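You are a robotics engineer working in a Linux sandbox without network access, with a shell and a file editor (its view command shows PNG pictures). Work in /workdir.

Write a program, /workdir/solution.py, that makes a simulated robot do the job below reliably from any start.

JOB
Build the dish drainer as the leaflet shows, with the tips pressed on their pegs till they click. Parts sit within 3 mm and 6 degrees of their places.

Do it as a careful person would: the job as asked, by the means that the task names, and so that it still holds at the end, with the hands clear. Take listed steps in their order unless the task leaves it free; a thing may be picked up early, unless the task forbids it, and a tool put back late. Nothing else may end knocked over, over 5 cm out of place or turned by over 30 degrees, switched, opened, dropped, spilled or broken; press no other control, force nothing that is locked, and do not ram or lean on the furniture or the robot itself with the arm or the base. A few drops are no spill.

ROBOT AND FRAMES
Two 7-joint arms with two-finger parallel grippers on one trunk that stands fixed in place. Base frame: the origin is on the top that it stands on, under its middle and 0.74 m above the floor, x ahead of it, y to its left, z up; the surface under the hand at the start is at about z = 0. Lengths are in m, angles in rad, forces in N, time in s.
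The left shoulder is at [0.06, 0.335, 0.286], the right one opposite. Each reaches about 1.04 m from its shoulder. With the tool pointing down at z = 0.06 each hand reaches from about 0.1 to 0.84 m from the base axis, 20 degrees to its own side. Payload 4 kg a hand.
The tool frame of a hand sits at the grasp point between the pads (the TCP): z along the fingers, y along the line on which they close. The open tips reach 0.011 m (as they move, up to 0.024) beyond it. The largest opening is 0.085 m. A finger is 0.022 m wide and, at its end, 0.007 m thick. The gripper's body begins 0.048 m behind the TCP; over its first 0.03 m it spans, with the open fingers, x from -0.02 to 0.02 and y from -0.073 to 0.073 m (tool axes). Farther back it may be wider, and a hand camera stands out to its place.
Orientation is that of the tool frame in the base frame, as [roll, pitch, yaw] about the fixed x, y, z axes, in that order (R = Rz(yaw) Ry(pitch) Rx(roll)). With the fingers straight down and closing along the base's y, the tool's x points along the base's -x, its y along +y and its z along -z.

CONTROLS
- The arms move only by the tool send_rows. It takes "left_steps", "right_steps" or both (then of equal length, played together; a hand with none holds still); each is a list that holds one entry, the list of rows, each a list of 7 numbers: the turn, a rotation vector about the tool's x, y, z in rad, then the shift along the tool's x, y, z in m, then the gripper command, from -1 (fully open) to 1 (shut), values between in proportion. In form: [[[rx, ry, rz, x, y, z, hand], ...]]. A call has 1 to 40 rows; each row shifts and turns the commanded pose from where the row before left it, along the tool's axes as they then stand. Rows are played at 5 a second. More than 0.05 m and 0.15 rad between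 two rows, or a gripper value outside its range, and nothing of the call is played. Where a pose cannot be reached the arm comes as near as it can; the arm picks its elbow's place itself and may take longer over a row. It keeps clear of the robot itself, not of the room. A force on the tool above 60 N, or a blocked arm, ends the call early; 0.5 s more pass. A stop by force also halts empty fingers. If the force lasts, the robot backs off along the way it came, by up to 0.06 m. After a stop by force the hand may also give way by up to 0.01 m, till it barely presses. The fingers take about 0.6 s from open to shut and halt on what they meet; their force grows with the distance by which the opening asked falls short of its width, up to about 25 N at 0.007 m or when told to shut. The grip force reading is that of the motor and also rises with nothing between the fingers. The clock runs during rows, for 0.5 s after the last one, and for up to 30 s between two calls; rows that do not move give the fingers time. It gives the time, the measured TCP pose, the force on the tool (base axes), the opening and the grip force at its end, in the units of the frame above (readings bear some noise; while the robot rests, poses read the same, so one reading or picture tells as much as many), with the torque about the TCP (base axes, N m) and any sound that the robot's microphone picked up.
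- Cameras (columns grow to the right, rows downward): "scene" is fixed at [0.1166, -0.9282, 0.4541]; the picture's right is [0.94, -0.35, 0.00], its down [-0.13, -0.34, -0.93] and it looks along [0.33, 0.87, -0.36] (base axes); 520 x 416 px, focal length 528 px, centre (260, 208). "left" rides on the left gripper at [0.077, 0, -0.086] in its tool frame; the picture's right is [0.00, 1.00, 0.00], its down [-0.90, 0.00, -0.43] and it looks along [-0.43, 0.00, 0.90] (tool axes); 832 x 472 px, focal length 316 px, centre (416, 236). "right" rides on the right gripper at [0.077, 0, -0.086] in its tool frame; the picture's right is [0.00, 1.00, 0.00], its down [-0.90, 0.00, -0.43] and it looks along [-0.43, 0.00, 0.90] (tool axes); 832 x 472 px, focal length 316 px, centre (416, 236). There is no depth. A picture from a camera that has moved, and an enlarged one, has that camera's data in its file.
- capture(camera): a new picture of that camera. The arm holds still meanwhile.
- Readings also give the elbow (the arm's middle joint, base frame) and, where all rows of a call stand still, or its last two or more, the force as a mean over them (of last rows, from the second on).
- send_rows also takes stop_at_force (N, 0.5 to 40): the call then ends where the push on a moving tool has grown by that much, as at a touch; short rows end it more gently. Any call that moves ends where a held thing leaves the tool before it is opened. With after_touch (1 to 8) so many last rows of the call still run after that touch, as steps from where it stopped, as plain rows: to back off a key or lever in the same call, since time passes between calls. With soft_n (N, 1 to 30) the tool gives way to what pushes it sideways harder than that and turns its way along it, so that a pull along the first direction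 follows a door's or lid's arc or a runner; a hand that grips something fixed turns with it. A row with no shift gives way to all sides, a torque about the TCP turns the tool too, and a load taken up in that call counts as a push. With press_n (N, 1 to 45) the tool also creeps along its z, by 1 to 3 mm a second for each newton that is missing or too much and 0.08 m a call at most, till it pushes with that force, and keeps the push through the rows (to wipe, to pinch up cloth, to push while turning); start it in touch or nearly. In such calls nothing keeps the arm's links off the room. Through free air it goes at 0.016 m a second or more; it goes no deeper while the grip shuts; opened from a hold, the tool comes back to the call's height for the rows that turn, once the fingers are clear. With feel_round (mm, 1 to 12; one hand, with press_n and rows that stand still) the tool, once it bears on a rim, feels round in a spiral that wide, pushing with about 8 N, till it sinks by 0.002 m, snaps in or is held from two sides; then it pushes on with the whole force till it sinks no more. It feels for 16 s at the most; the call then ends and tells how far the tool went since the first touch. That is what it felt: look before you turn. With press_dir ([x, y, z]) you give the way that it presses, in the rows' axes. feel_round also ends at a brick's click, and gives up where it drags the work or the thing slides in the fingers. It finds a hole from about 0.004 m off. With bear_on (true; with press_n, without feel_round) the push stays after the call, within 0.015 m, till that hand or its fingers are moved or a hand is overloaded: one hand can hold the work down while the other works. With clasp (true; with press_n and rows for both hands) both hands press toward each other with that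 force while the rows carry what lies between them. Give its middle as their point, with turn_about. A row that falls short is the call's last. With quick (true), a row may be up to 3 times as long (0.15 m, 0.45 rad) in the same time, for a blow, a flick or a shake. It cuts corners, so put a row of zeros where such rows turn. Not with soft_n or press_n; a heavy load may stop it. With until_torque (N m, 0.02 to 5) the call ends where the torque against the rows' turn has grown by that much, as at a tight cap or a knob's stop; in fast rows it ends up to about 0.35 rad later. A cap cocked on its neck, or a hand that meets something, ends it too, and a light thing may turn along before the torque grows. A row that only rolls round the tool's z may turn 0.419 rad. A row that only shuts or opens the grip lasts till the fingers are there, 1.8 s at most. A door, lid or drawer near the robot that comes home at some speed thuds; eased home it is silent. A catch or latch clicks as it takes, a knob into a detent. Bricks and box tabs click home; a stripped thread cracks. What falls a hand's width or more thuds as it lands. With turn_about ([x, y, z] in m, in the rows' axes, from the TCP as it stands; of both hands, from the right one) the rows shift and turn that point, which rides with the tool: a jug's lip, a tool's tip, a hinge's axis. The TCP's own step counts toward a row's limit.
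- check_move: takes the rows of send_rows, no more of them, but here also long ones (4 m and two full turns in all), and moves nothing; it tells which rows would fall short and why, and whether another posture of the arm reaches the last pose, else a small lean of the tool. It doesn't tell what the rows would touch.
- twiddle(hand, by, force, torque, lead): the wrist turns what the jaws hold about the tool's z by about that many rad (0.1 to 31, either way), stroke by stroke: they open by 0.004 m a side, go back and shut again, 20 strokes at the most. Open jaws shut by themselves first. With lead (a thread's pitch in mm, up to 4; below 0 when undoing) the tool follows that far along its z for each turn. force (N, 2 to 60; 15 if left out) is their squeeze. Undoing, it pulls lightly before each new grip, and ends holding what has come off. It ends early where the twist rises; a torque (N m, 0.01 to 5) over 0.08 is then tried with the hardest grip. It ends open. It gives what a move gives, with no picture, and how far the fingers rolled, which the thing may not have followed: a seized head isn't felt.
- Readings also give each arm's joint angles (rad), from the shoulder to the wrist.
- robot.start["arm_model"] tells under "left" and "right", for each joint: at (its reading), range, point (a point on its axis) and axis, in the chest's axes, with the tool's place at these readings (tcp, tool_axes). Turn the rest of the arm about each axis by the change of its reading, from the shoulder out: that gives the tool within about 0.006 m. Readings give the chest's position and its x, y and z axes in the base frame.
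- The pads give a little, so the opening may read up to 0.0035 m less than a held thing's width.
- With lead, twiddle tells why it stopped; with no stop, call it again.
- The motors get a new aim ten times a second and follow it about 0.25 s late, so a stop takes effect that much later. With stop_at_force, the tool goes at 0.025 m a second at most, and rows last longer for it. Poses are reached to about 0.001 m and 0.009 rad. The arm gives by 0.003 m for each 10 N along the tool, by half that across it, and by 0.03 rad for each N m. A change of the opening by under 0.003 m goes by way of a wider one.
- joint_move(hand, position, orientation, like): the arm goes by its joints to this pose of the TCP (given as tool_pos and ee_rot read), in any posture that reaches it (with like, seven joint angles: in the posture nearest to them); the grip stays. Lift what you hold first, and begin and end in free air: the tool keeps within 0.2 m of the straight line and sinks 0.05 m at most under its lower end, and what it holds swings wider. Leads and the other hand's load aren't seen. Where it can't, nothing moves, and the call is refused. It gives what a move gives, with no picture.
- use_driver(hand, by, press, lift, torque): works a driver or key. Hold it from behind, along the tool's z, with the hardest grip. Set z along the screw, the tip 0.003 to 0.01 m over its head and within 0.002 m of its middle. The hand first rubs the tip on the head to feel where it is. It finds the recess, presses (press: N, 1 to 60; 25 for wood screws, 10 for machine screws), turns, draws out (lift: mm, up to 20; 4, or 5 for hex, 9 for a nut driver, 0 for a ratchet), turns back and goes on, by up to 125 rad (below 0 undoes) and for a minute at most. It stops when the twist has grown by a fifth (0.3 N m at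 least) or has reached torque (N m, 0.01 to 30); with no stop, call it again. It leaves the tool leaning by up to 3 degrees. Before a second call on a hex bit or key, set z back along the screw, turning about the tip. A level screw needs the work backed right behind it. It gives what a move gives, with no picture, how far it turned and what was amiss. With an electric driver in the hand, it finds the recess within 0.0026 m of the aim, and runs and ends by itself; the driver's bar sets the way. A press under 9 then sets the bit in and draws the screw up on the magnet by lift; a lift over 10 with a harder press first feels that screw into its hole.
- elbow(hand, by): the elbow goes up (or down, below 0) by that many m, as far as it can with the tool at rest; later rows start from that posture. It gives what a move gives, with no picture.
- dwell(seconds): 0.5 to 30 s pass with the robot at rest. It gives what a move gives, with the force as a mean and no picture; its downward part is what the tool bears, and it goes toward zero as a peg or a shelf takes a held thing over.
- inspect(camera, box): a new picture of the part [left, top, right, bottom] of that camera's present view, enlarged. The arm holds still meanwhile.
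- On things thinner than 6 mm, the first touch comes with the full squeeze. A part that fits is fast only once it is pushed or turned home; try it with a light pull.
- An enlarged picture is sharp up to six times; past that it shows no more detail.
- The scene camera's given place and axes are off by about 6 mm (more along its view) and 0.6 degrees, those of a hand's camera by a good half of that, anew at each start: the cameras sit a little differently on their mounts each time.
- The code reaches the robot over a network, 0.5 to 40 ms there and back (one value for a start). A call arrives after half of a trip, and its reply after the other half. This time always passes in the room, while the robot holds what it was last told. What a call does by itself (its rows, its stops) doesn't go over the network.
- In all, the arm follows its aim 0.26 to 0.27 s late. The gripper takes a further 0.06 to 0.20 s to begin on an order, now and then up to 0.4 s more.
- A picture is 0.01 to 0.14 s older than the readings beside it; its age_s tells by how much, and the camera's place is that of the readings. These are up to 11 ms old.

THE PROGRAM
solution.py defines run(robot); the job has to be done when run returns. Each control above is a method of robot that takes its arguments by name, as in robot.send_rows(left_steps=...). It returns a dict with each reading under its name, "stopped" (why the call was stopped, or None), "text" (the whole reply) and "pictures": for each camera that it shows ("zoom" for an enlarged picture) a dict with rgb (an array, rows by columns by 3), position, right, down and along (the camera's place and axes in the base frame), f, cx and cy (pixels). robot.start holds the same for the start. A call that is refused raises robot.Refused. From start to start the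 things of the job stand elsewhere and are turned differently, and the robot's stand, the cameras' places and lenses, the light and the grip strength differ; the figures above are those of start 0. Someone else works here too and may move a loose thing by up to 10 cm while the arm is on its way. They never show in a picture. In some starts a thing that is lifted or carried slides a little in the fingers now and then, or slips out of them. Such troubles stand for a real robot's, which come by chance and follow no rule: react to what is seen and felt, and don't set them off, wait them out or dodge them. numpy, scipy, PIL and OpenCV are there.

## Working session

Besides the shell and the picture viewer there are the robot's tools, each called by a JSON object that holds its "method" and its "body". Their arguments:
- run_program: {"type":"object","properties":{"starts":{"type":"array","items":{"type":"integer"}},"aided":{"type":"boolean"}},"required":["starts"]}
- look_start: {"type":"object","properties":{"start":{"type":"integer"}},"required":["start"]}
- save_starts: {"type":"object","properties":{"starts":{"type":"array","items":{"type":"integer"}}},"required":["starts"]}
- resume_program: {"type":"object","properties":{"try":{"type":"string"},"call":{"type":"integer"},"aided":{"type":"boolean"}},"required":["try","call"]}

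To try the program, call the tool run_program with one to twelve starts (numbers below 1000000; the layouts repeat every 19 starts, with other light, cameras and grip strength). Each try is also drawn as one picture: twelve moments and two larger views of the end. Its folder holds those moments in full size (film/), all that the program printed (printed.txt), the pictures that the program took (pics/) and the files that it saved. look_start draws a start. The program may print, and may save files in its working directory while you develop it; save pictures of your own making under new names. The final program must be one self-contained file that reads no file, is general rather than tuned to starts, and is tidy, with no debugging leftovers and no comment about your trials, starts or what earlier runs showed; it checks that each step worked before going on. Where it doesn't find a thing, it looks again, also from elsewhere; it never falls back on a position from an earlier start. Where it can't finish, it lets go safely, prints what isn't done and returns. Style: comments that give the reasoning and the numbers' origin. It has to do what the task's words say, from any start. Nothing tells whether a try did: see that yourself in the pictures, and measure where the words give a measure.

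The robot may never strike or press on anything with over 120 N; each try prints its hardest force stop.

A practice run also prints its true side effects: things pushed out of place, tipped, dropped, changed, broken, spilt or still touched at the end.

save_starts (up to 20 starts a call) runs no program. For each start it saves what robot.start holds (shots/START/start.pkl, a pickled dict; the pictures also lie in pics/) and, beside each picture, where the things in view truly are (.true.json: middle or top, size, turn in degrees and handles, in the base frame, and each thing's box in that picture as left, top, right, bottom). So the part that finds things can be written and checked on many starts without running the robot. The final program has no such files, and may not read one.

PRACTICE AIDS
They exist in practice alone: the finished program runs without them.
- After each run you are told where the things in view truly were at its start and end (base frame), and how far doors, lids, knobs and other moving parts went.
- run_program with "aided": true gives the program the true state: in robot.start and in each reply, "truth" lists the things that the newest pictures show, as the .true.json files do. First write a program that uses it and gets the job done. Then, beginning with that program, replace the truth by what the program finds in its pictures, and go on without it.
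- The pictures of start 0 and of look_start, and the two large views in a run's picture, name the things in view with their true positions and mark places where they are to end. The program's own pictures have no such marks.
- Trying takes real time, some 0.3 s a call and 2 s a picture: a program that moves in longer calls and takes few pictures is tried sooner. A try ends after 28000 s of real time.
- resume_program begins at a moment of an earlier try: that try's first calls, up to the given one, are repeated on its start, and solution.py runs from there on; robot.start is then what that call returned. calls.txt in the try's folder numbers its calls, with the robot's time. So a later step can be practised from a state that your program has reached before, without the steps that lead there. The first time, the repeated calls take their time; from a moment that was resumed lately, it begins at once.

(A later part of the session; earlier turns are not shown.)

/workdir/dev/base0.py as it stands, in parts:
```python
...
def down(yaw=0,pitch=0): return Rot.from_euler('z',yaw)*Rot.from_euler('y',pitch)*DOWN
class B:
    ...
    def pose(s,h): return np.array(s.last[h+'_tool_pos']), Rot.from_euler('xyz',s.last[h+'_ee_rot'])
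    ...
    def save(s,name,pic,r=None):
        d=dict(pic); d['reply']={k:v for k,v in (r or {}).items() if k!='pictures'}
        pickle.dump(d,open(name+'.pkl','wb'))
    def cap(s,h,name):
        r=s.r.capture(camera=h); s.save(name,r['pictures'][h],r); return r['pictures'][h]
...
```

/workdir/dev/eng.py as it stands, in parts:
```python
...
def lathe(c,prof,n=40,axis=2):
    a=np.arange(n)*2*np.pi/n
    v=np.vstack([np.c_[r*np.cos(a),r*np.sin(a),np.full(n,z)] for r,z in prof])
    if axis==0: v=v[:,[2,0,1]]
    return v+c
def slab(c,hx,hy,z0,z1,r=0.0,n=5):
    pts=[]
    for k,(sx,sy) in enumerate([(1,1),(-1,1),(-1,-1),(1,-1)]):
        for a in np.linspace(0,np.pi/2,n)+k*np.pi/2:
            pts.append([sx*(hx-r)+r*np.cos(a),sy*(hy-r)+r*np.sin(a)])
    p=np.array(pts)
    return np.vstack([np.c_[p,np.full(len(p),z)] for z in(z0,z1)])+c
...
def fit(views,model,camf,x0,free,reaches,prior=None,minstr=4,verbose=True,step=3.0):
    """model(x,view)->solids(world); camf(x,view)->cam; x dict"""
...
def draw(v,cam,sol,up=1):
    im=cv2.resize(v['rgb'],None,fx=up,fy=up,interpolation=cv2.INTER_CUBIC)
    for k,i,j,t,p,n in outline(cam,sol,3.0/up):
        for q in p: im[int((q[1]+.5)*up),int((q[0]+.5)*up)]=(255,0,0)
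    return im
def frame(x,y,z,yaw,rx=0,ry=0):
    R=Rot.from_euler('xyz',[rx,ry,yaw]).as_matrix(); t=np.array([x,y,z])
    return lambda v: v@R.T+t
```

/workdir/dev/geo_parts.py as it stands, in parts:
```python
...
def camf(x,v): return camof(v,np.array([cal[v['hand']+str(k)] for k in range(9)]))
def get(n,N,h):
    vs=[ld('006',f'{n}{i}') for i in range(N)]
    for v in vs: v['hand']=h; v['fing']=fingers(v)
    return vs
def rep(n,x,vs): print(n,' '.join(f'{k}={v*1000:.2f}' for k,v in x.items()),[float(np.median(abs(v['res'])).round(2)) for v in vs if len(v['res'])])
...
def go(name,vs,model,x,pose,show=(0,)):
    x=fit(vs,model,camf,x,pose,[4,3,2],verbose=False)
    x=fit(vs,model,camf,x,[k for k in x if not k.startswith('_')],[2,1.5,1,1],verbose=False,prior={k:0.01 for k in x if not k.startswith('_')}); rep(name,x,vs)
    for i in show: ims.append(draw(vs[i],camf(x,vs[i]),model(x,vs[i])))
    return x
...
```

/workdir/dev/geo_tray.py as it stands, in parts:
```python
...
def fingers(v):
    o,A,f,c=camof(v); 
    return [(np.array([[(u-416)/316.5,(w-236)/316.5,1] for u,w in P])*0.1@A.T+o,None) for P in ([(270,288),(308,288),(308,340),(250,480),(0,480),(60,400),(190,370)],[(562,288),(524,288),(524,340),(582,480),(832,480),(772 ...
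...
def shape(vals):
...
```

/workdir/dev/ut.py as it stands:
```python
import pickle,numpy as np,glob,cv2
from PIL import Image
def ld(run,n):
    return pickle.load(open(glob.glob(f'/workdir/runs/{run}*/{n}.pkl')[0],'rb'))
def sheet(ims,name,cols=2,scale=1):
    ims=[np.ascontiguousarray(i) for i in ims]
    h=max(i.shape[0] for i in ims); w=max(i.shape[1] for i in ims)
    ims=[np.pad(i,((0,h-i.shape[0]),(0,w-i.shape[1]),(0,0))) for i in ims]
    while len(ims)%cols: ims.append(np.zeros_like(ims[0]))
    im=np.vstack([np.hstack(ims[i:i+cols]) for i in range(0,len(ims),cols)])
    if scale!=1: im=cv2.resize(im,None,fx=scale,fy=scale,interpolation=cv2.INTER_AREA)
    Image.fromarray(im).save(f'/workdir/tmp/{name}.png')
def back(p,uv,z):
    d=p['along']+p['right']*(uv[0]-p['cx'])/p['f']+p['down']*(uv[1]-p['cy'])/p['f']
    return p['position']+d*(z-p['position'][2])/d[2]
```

View /workdir/tmp/a.png

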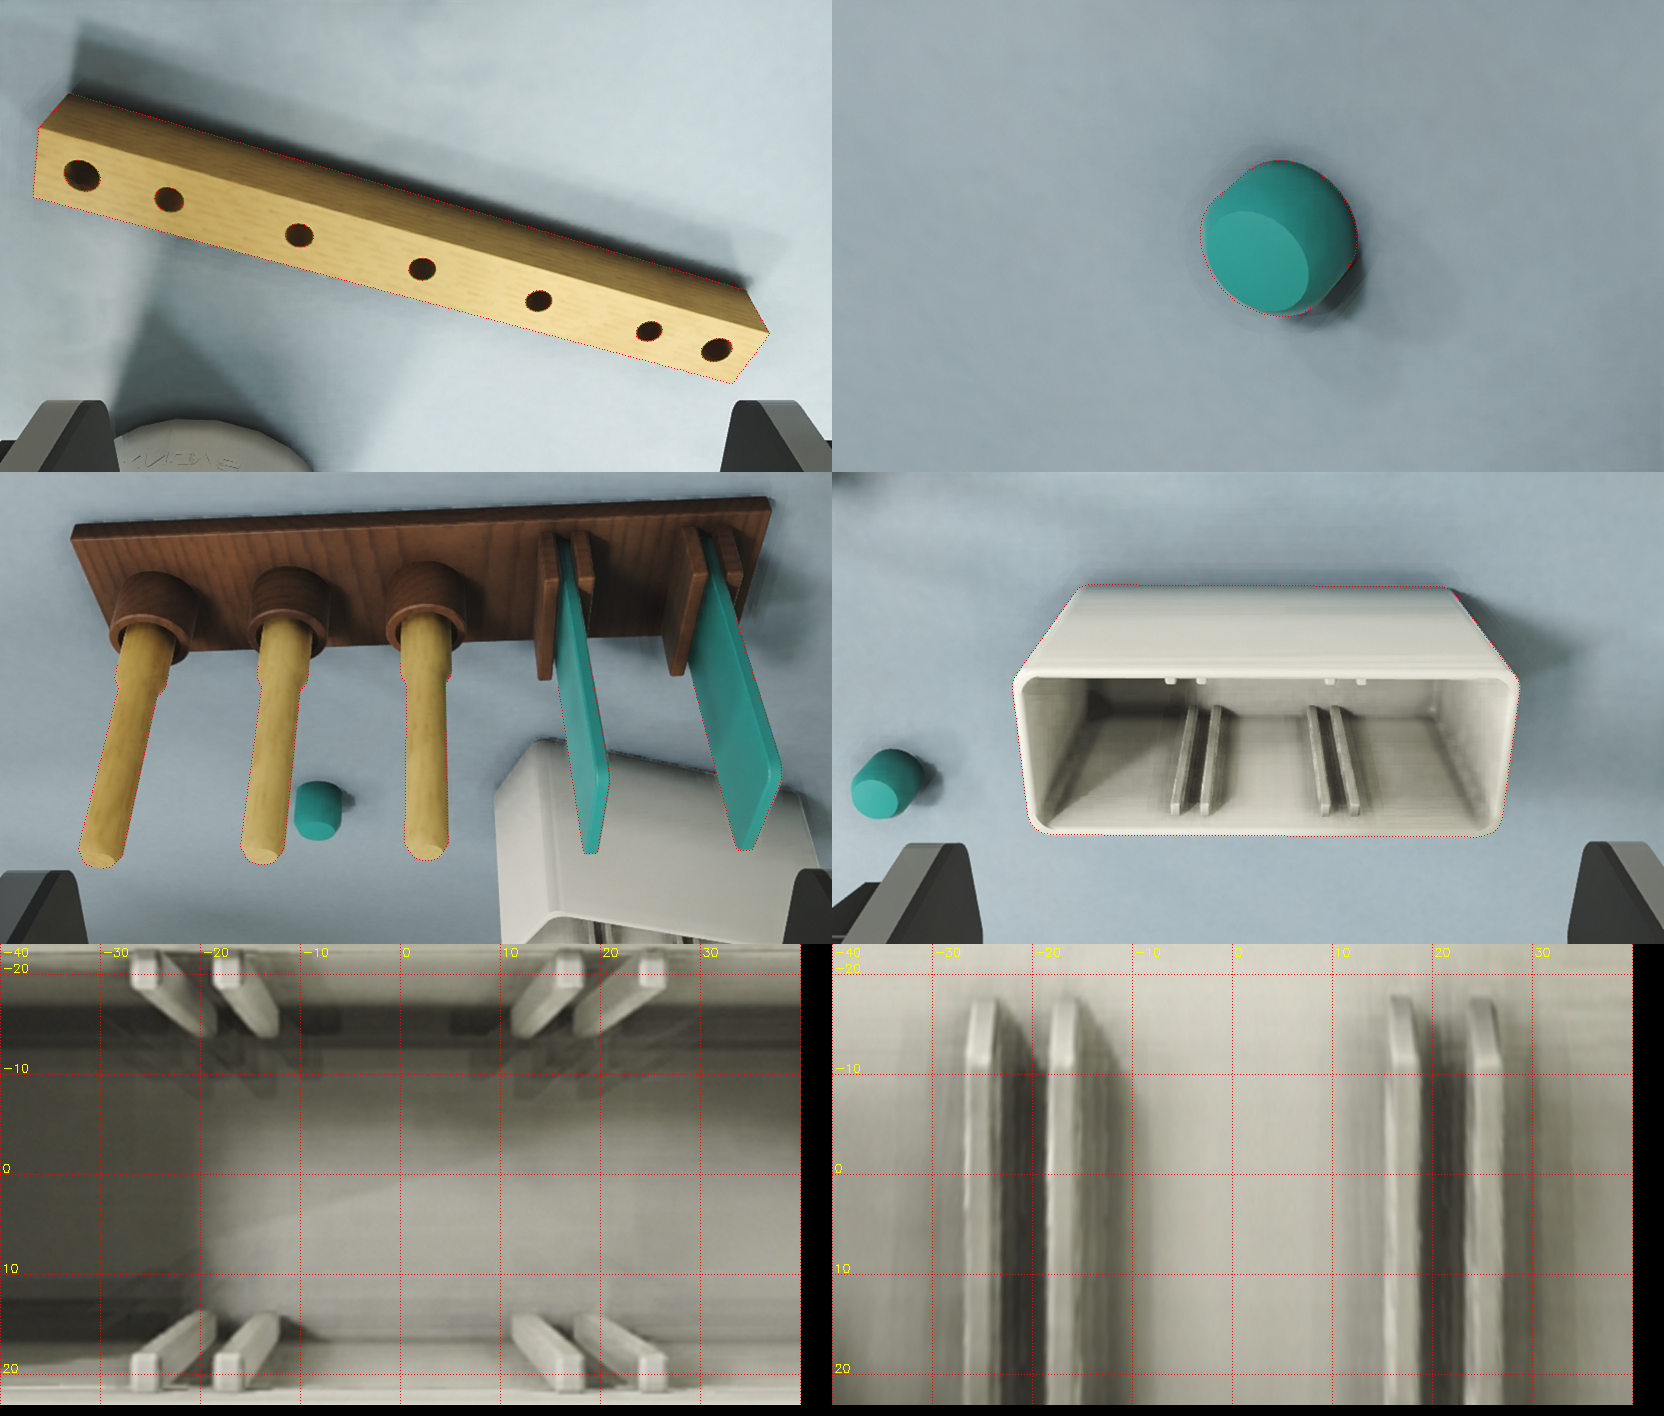

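View /workdir/tmp/b.png

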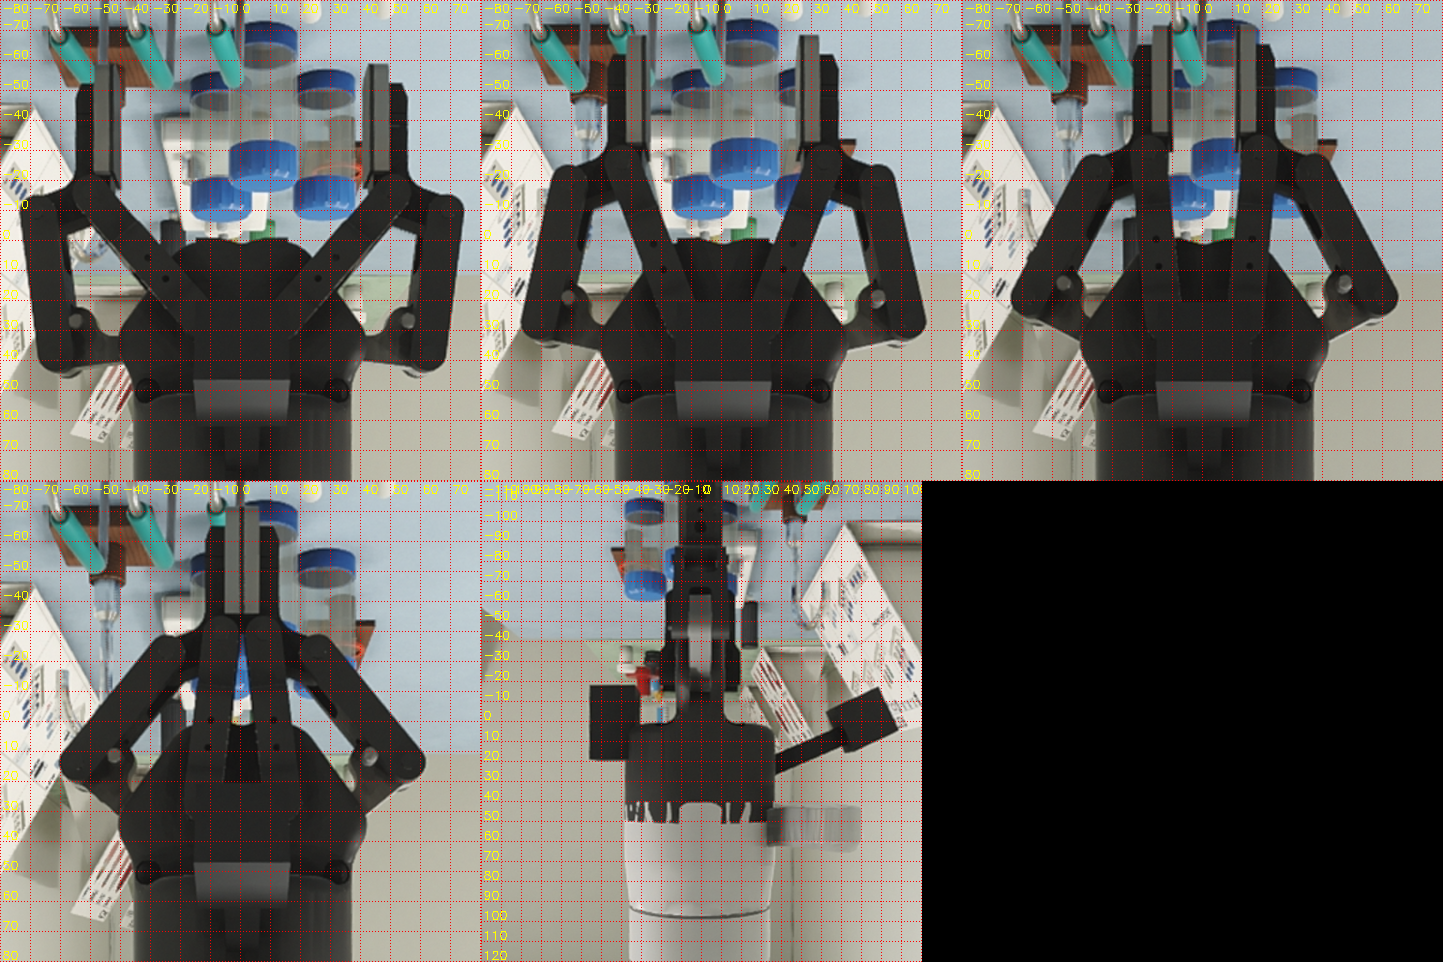

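```bash
cd /workdir; cat dev/base0.py - > solution.py <<'E'
def run(robot):
    b=B(robot)
    def both(L,Rr):
        out={}
        n=16
        for h,(p,yaw,pitch) in (('left',L),('right',Rr)):
            p0,R0=b.pose(h); y0,pi0=b.ang[h]; rows=[]; pc,Rc=p0,R0
            for i in range(1,n+9):
                t=i/(n+8); pn=p0+(np.array(p)-p0)*t; Rn=down(y0+(yaw-y0)*t,pi0+(pitch-pi0)*t)
                rows.append([float(v) for v in list((Rc.inv()*Rn).as_rotvec())+list(Rc.inv().apply(pn-pc))+[-1]]); pc,Rc=pn,Rn
            out[h+'_steps']=[rows+[[0]*6+[-1]]*2]; b.ang[h]=(yaw,pitch)
        b.last=robot.send_rows(**out)
        print([ (np.array(b.last[h+'_tool_pos'])-p[0]).round(3).tolist()+b.last[h+'_joint angles'] for h,p in (('left',L),('right',Rr))],b.last['stopped'])
    b.ang={'left':(0,0),'right':(0,0)}
    both(([0.40,0.20,0.36],0.3,0.25),([0.40,-0.30,0.36],-0.45,0.25))
    b.cap('left','sL0'); b.cap('right','sR0')
    both(([0.36,0.17,0.36],np.pi,0.3),([0.36,-0.33,0.36],-np.pi,0.3))
    b.cap('left','sL1'); b.cap('right','sR1')
    b.save('truth',{},robot.start)
E
```

```text
(no output)
```

{"method": "run_program", "body": {"starts": [13], "aided": true}}

```text
start 13: the program ran to its end; ended at 7 s after 6 calls; force stops 0; side effects: none; picture: runs/007_start13/film.png
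truly, at the start (base frame, m): drainer rail middle [0.264, -0.072, 0.011], turned 93.0 degrees; drainer rail middle [0.185, -0.234, 0.011], turned -87.0 degrees; tall plate hoop middle [0.427, 0.129, 0.064], turned -98.0 degrees; tall plate hoop middle [0.386, 0.135, 0.064], turned -98.0 degrees; tall plate hoop middle [0.469, 0.123, 0.064], turned -98.0 degrees; low plate hoop middle [0.343, 0.141, 0.046], turned -98.0 degrees; low plate hoop middle [0.301, 0.147, 0.046], turned -98.0 degrees; glass peg middle [0.356, -0.428, 0.058], turned 94.0 degrees; glass peg middle [0.401, -0.425, 0.058], turned 94.0 degrees; glass peg middle [0.445, -0.422, 0.058], turned 94.0 degrees; cutlery cup middle [0.434, -0.559, 0.04], turned -134.0 degrees; cup divider middle [0.491, -0.418, 0.054], turned -86.0 degrees; cup divider middle [0.535, -0.415, 0.054], turned -86.0 degrees; peg tip middle [0.246, -0.595, 0.01], turned 73.0 degrees; peg tip middle [0.212, -0.487, 0.01], turned 2.0 degrees; peg tip middle [0.253, -0.206, 0.01], turned 88.0 degrees
truly, at the end (base frame, m): drainer rail middle [0.264, -0.072, 0.011], turned 93.0 degrees; drainer rail middle [0.185, -0.234, 0.011], turned -87.0 degrees; tall plate hoop middle [0.427, 0.129, 0.064], turned -98.0 degrees; tall plate hoop middle [0.386, 0.135, 0.064], turned -98.0 degrees; tall plate hoop middle [0.469, 0.123, 0.064], turned -98.0 degrees; low plate hoop middle [0.343, 0.141, 0.046], turned -98.0 degrees; low plate hoop middle [0.301, 0.147, 0.046], turned -98.0 degrees; glass peg middle [0.356, -0.428, 0.058], turned 94.0 degrees; glass peg middle [0.401, -0.425, 0.058], turned 94.0 degrees; glass peg middle [0.445, -0.422, 0.058], turned 94.0 degrees; cutlery cup middle [0.434, -0.559, 0.04], turned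 -134.0 degrees; cup divider middle [0.491, -0.418, 0.054], turned -86.0 degrees; cup divider middle [0.535, -0.415, 0.054], turned -86.0 degrees; peg tip middle [0.246, -0.595, 0.01], turned 73.0 degrees; peg tip middle [0.212, -0.487, 0.01], turned 2.0 degrees; peg tip middle [0.253, -0.206, 0.01], turned 88.0 degrees
[[0.0, -0.002, 0.0, 0.475, 0.274, 0.304, 1.403, -0.195, 1.696, 2.665], [0.001, 0.0, 0.0, 0.895, 0.483, 1.45, 1.48, -0.461, 1.843, -3.063]] None
[[0.032, 0.022, 0.0, 0.506, 0.192, 0.393, 1.518, -0.291, 1.595, 2.149], [0.033, 0.024, -0.002, 0.86, 0.74, 1.888, 1.557, -0.696, 2.049, -3.065]] None
```

```bash
cd /workdir/dev; python3 -c "
from ut import *
sheet([ld('007',n)['rgb'] for n in ['sL0','sR0','sL1','sR1']],'a')
"
```

```text
(no output)
```

View /workdir/tmp/a.png

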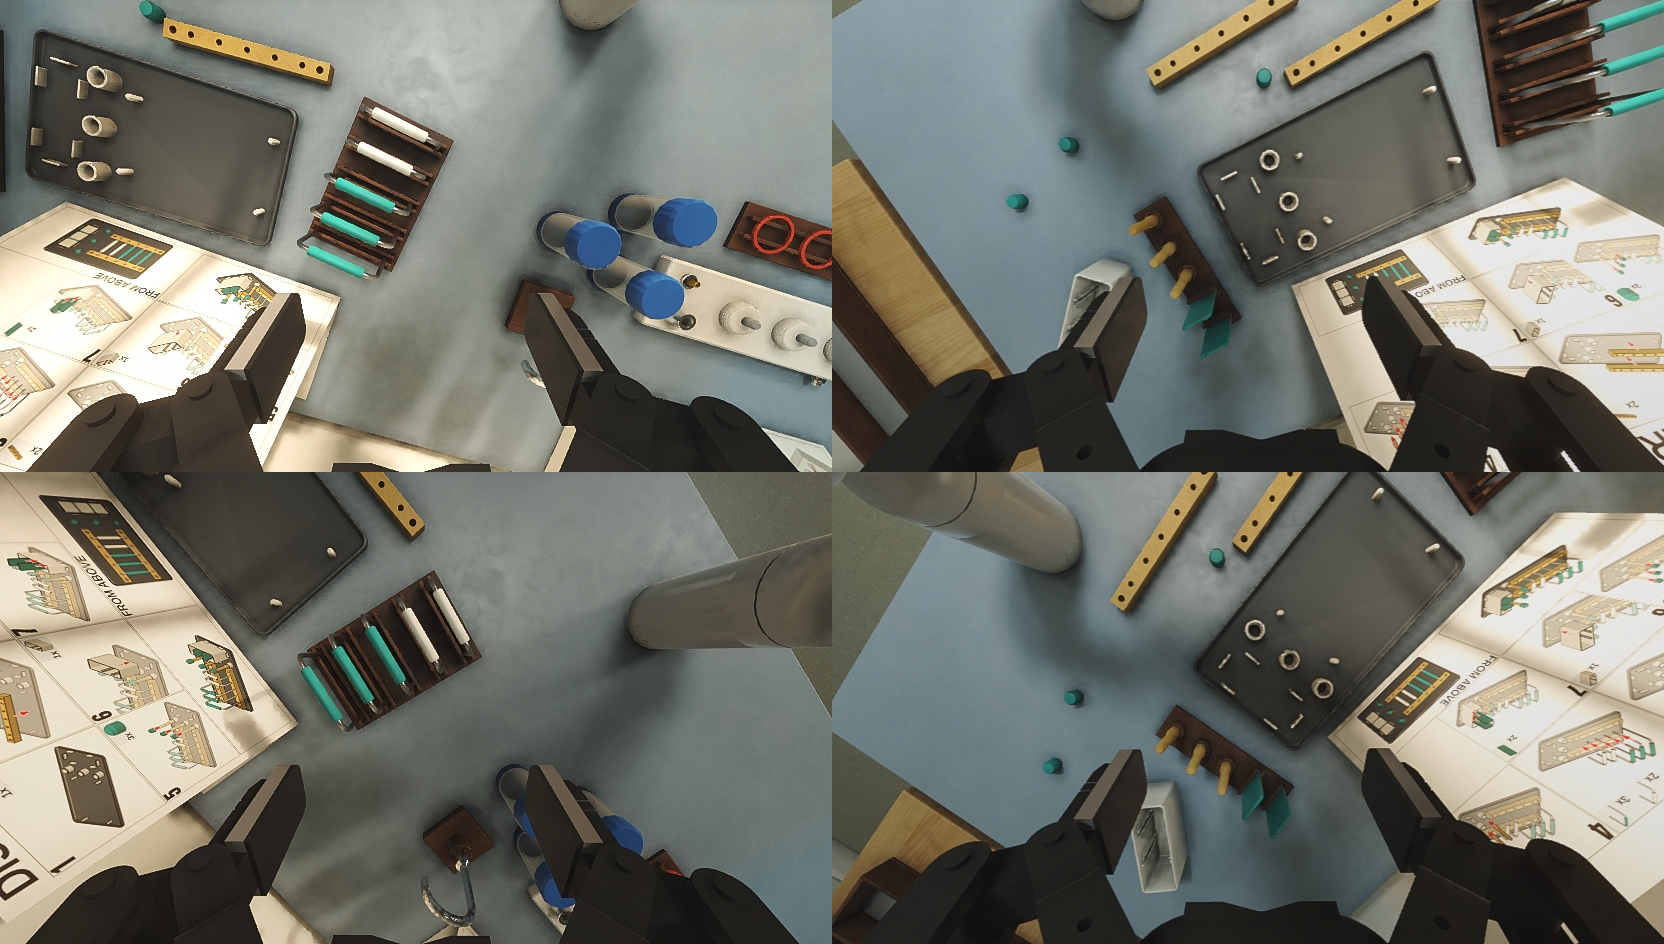

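```bash
cd /workdir/dev; python3 - <<'E'
import pickle,numpy as np
from scipy.spatial.transform import Rotation as Rot
np.set_printoptions(suppress=True,precision=3,linewidth=200)
for s in range(19):
    d=pickle.load(open(f'../shots/{s}/start.pkl','rb'))
    o=[]
    for h in('left','right'):
        R=Rot.from_euler('xyz',d[h+'_ee_rot']); p=np.array(d[h+'_tool_pos']); c=d['pictures'][h]
        o.append(f"{p.round(2)} {np.array(d[h+'_joint angles']).round(1)} cam{R.inv().apply(c['position']-p)} {R.inv().apply(c['along']).round(2)} f{c['f']:.0f}")
    print(s,*o, d['pictures']['left']['rgb'].shape[:2], np.array(d['arm_model']['left']['point'][1]).round(2))
E
```

```text
0 [0.42 0.18 0.3 ] [ 0.   0.3 -0.5  1.6  0.1  1.3  2.6] cam[ 0.077  0.    -0.086] [-0.43  0.    0.9 ] f316 [ 0.42 -0.18  0.32] [-0.3  0.3 -1.   1.6  0.3  1.4  2.4] cam[ 0.077 -0.    -0.086] [-0.43 -0.    0.9 ] f316 (472, 832) [0.06 0.34 0.  ]
1 [0.42 0.18 0.36] [-0.   0.2 -0.5  1.5  0.1  1.5  2.6] cam[ 0.077  0.    -0.086] [-0.43  0.    0.9 ] f316 [ 0.48 -0.26  0.29] [-0.6  0.6 -1.2  1.5  0.5  1.4  2.4] cam[ 0.077 -0.    -0.086] [-0.43  0.    0.9 ] f316 (472, 832) [0.06 0.34 0.  ]
2 [0.47 0.28 0.27] [-0.6  0.5 -1.1  1.6  0.4  1.3  2.6] cam[ 0.077  0.    -0.086] [-0.43 -0.    0.9 ] f316 [ 0.43 -0.16  0.36] [-0.1  0.3 -0.8  1.4  0.2  1.5  2.5] cam[ 0.077 -0.    -0.086] [-0.43 -0.    0.9 ] f316 (472, 832) [0.06 0.33 0.  ]
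3 [0.48 0.25 0.27] [-0.4  0.4 -0.8  1.6  0.3  1.3  2.6] cam[ 0.077 -0.    -0.086] [-0.43 -0.    0.9 ] f316 [ 0.44 -0.14  0.33] [-0.   0.4 -0.7  1.4  0.2  1.4  2.5] cam[ 0.076  0.    -0.086] [-0.43  0.    0.9 ] f316 (472, 832) [0.06 0.34 0.  ]
4 [0.54 0.08 0.3 ] [ 0.2  0.6 -0.5  1.1  0.3  1.5  2.5] cam[ 0.077  0.    -0.086] [-0.43 -0.    0.9 ] f316 [ 0.42 -0.35  0.28] [ 2.1 -0.7  1.4  1.8  0.7  1.5  2.4] cam[ 0.077 -0.    -0.086] [-0.43  0.    0.9 ] f316 (472, 832) [0.06 0.34 0.  ]
5 [0.42 0.19 0.31] [-0.2  0.3 -0.7  1.6  0.2  1.3  2.6] cam[ 0.077 -0.    -0.086] [-0.43 -0.    0.9 ] f316 [ 0.36 -0.11  0.36] [ 0.3  0.2 -0.4  1.5  0.1  1.5  2.4] cam[ 0.077 -0.    -0.086] [-0.43 -0.    0.9 ] f316 (472, 832) [0.06 0.34 0.  ]
6 [0.41 0.2  0.31] [-0.2  0.2 -0.7  1.6  0.2  1.3  2.6] cam[ 0.077 -0.    -0.086] [-0.43  0.    0.9 ] f316 [ 0.44 -0.13  0.33] [ 0.   0.4 -0.7  1.4  0.2  1.4  2.4] cam[ 0.077  0.    -0.086] [-0.43  0.    0.9 ] f316 (472, 832) [0.06 0.34 0.  ]
7 [0.47 0.26 0.34] [-0.6  0.5 -1.2  1.4  0.5  1.5  2.5] cam[ 0.077  0.    -0.086] [-0.43  0.    0.9 ] f316 [ 0.5  -0.21  0.25] [-0.3  0.6 -1.   1.5  0.5  1.3  2.4] cam[ 0.078  0.    -0.086] [-0.43  0.    0.9 ] f316 (472, 832) [0.06 0.33 0.  ]
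8 [0.43 0.16 0.34] [-0.1  0.3 -0.7  1.5  0.2  1.4  2.5] cam[ 0.077  0.    -0.086] [-0.43 -0.    0.9 ] f316 [ 0.49 -0.23  0.31] [-0.4  0.6 -1.2  1.4  0.5  1.5  2.4] cam[ 0.078  0.    -0.086] [-0.43 -0.    0.9 ] f316 (472, 832) [0.06 0.34 0.  ]
9 [ 0.46 -0.03  0.36] [ 0.8  0.6  0.   0.9 -0.   1.7  2.4] cam[ 0.077  0.    -0.086] [-0.43  0.    0.9 ] f316 [ 0.41 -0.47  0.29] [ 0.2  0.2  0.7  1.7 -0.1  1.3 -2.6] cam[ 0.077 -0.    -0.086] [-0.43  0.    0.9 ] f316 (472, 832) [0.06 0.33 0.  ]
10 [0.45 0.08 0.33] [ 0.3  0.4 -0.4  1.3  0.1  1.4  2.5] cam[ 0.077 -0.    -0.086] [-0.43  0.    0.9 ] f316 [ 0.42 -0.35  0.33] [ 2.  -0.7  1.3  1.7  0.7  1.6  2.4] cam[ 0.077  0.    -0.086] [-0.43  0.    0.9 ] f316 (472, 832) [0.06 0.34 0.  ]
11 [0.44 0.12 0.26] [ 0.   0.4 -0.7  1.6  0.3  1.2  2.4] cam[ 0.077 -0.    -0.086] [-0.43  0.    0.9 ] f316 [ 0.53 -0.36  0.26] [ 0.5  0.6  1.   1.5 -0.5  1.4 -2.6] cam[ 0.077 -0.    -0.086] [-0.43 -0.    0.9 ] f316 (472, 832) [0.06 0.34 0.  ]
12 [0.41 0.21 0.32] [-0.6  0.5 -1.4  1.6  0.5  1.5  2.3] cam[ 0.077 -0.    -0.086] [-0.43 -0.    0.9 ] f316 [ 0.48 -0.25  0.26] [-0.5  0.6 -1.2  1.6  0.6  1.4  2.4] cam[ 0.077 -0.    -0.086] [-0.43 -0.    0.9 ] f316 (472, 832) [0.06 0.33 0.  ]
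13 [ 0.46 -0.01  0.36] [ 0.8  0.5  0.2  1.  -0.1  1.7  2.5] cam[ 0.077  0.    -0.086] [-0.43 -0.    0.9 ] f316 [ 0.41 -0.48  0.33] [ 0.2  0.2  0.8  1.6 -0.2  1.4 -2.5] cam[ 0.077  0.    -0.086] [-0.43  0.    0.9 ] f316 (472, 832) [0.06 0.33 0.  ]
14 [0.42 0.19 0.3 ] [-0.1  0.3 -0.7  1.6  0.2  1.3  2.6] cam[ 0.077 -0.    -0.086] [-0.43  0.    0.9 ] f316 [ 0.49 -0.22  0.26] [-0.4  0.6 -1.   1.5  0.5  1.3  2.5] cam[ 0.077 -0.    -0.086] [-0.43  0.    0.9 ] f316 (472, 832) [0.06 0.34 0.  ]
15 [0.42 0.19 0.34] [ 0.1  0.2 -0.4  1.5  0.1  1.4  2.7] cam[ 0.077  0.    -0.086] [-0.43 -0.    0.9 ] f316 [ 0.43 -0.16  0.34] [-0.1  0.3 -0.7  1.5  0.2  1.4  2.5] cam[ 0.077 -0.001 -0.086] [-0.43 -0.    0.9 ] f316 (472, 832) [0.06 0.34 0.  ]
16 [0.54 0.44 0.27] [ 0.3  0.6  1.   1.4 -0.5  1.4 -2.5] cam[ 0.077 -0.    -0.086] [-0.43 -0.    0.9 ] f316 [ 0.45 -0.11  0.26] [ 0.1  0.4 -0.6  1.5  0.2  1.2  2.4] cam[ 0.076 -0.001 -0.086] [-0.43 -0.    0.9 ] f316 (472, 832) [0.06 0.34 0.  ]
17 [0.43 0.17 0.32] [-0.   0.3 -0.6  1.6  0.2  1.4  2.6] cam[ 0.077 -0.    -0.086] [-0.43 -0.    0.9 ] f316 [ 0.49 -0.24  0.31] [-0.5  0.5 -1.1  1.4  0.5  1.5  2.5] cam[ 0.077 -0.    -0.086] [-0.43  0.    0.9 ] f316 (472, 832) [0.06 0.34 0.  ]
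18 [0.42 0.19 0.33] [-0.4  0.3 -1.   1.6  0.3  1.4  2.5] cam[ 0.077 -0.    -0.086] [-0.43  0.    0.9 ] f316 [ 0.4  -0.23  0.36] [-0.7  0.3 -1.3  1.6  0.3  1.5  2.5] cam[ 0.076 -0.    -0.086] [-0.43  0.    0.9 ] f316 (472, 832) [0.06 0.34 0.  ]
```

```bash
cd /workdir/dev; cat > geo_hoop.py <<'E'
from geo_parts import *
import geo_tray as gt
def tube(a,b,r,n=16):
    a=np.array(a,float);b=np.array(b,float); d=(b-a)/np.linalg.norm(b-a); e=np.array([0,1.,0]); f=np.cross(d,e)
    t=np.arange(n)*2*np.pi/n; ring=r*(np.outer(np.cos(t),e)+np.outer(np.sin(t),f))
    return np.vstack([a+ring,b+ring])
def hoop(x,v):
    S=[]
    for k in range(5):
        H=x['Hl'] if k<2 else x['Ht']; T=frame(x[f'x{k}'],x[f'y{k}'],0.008,x[f'yaw{k}'],x[f'a{k}'],0)
        S.append((T(lathe([0,0,H],[(x['rs'],-x['ls']),(x['rs'],x['ls'])],32,0)),'white' if k<2 else 'teal'))
        for s in(-1,1):
            R=x['rb']; P=[[s*x['w'],0,0.024]]+[[s*(x['w']-R+R*np.cos(a)),0,H-R+R*np.sin(a)] for a in np.linspace(0,np.pi/2,4)]+[[s*x['ls'],0,H]]
            for a,b in zip(P,P[1:]): S.append((T(tube(a,b,x['r'])),'any'))
    return S+v['fing']
x=dict(Hl=.07,Ht=.105,rs=.006,ls=.032,w=.05,rb=.014,r=.0033)
for k,c in enumerate([(0.304,0.353),(0.346,0.358),(0.389,0.364),(0.43,0.369),(0.472,0.374)]):
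    x.update({f'x{k}':c[0]-(k>1)*0.001,f'y{k}':c[1],f'a{k}':0,f'yaw{k}':np.radians(-83)})
go('hoop',get('hoop',6,'L'),hoop,x,[k for k in x if k[-1].isdigit()],(0,5))
x=dict(cal); x.update(x0=-.175,x1=.175,hy=.1,rim=.016,rr=.015,ri=.0093,zi=.0297,zb=0.002)
def tray(x,v):
    T=frame(x['tx'],x['ty'],0,x['yaw'])
    if 'fing' not in v: v['fing']=fingers(v)
    S=[(slab([(x['x0']+x['x1'])/2,0,0],(x['x1']-x['x0'])/2,x['hy'],x['zb'],x['rim'],x['rr']),'dark')]
    S+=[(lathe([x['sx'],s*x['sy'],0],[(x['ri'],x['zi'])]),'hole') for s in(-1,0,1)]
    return [(T(a),m) for a,m in S]+v['fing']
vs=[v for v in gt.views if v['hand']=='L']
ks='x0 x1 hy rim rr ri zi zb'.split()
x=fit(vs,tray,gt.camf,x,ks,[4,3,2,1.5,1],verbose=False); rep('tray',{k:x[k] for k in ks},vs)
ims+=[draw(v,gt.camf(x,v),tray(x,v)) for v in vs if v['name'] in('Lz2','L5')]
sheet(ims,'a')
E
python3 geo_hoop.py; python3 - <<'E'
import sys; sys.path.insert(0,'/workdir/dev')
from ut import *
p=ld('005','L6')
print('leaflet foot edge', back(p,(214,82),0).round(3),back(p,(712,79),0).round(3))
E
```

```text
hoop Hl=70.46 Ht=105.50 rs=6.17 ls=33.09 w=50.13 rb=13.95 r=2.99 x0=303.49 y0=352.91 a0=-0.88 yaw0=-1441.22 x1=344.98 y1=358.25 a1=-3.82 yaw1=-1441.21 x2=386.77 y2=363.71 a2=-30.69 yaw2=-1441.62 x3=428.70 y3=369.23 a3=-27.69 yaw3=-1440.66 x4=470.56 y4=374.73 a4=-25.12 yaw4=-1440.59 [0.44, 0.31, 0.39, 0.53, 0.38, 0.38]
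tray x0=-175.10 x1=174.90 hy=99.89 rim=15.35 rr=13.21 ri=9.75 zi=31.33 zb=8.59 [0.17, 0.48, 0.17, 0.95, 0.34, 0.64, 1.0, 0.61, 0.31, 0.35, 0.6, 0.43, 1.48, 0.7, 0.21, 1.47, 0.12, 0.41, 0.39, 0.17, 0.07, 1.14, 0.51, 0.66, 0.6, 0.46, 0.37]
leaflet foot edge [0.576 0.222 0.   ] [ 0.578 -0.221  0.   ]
```

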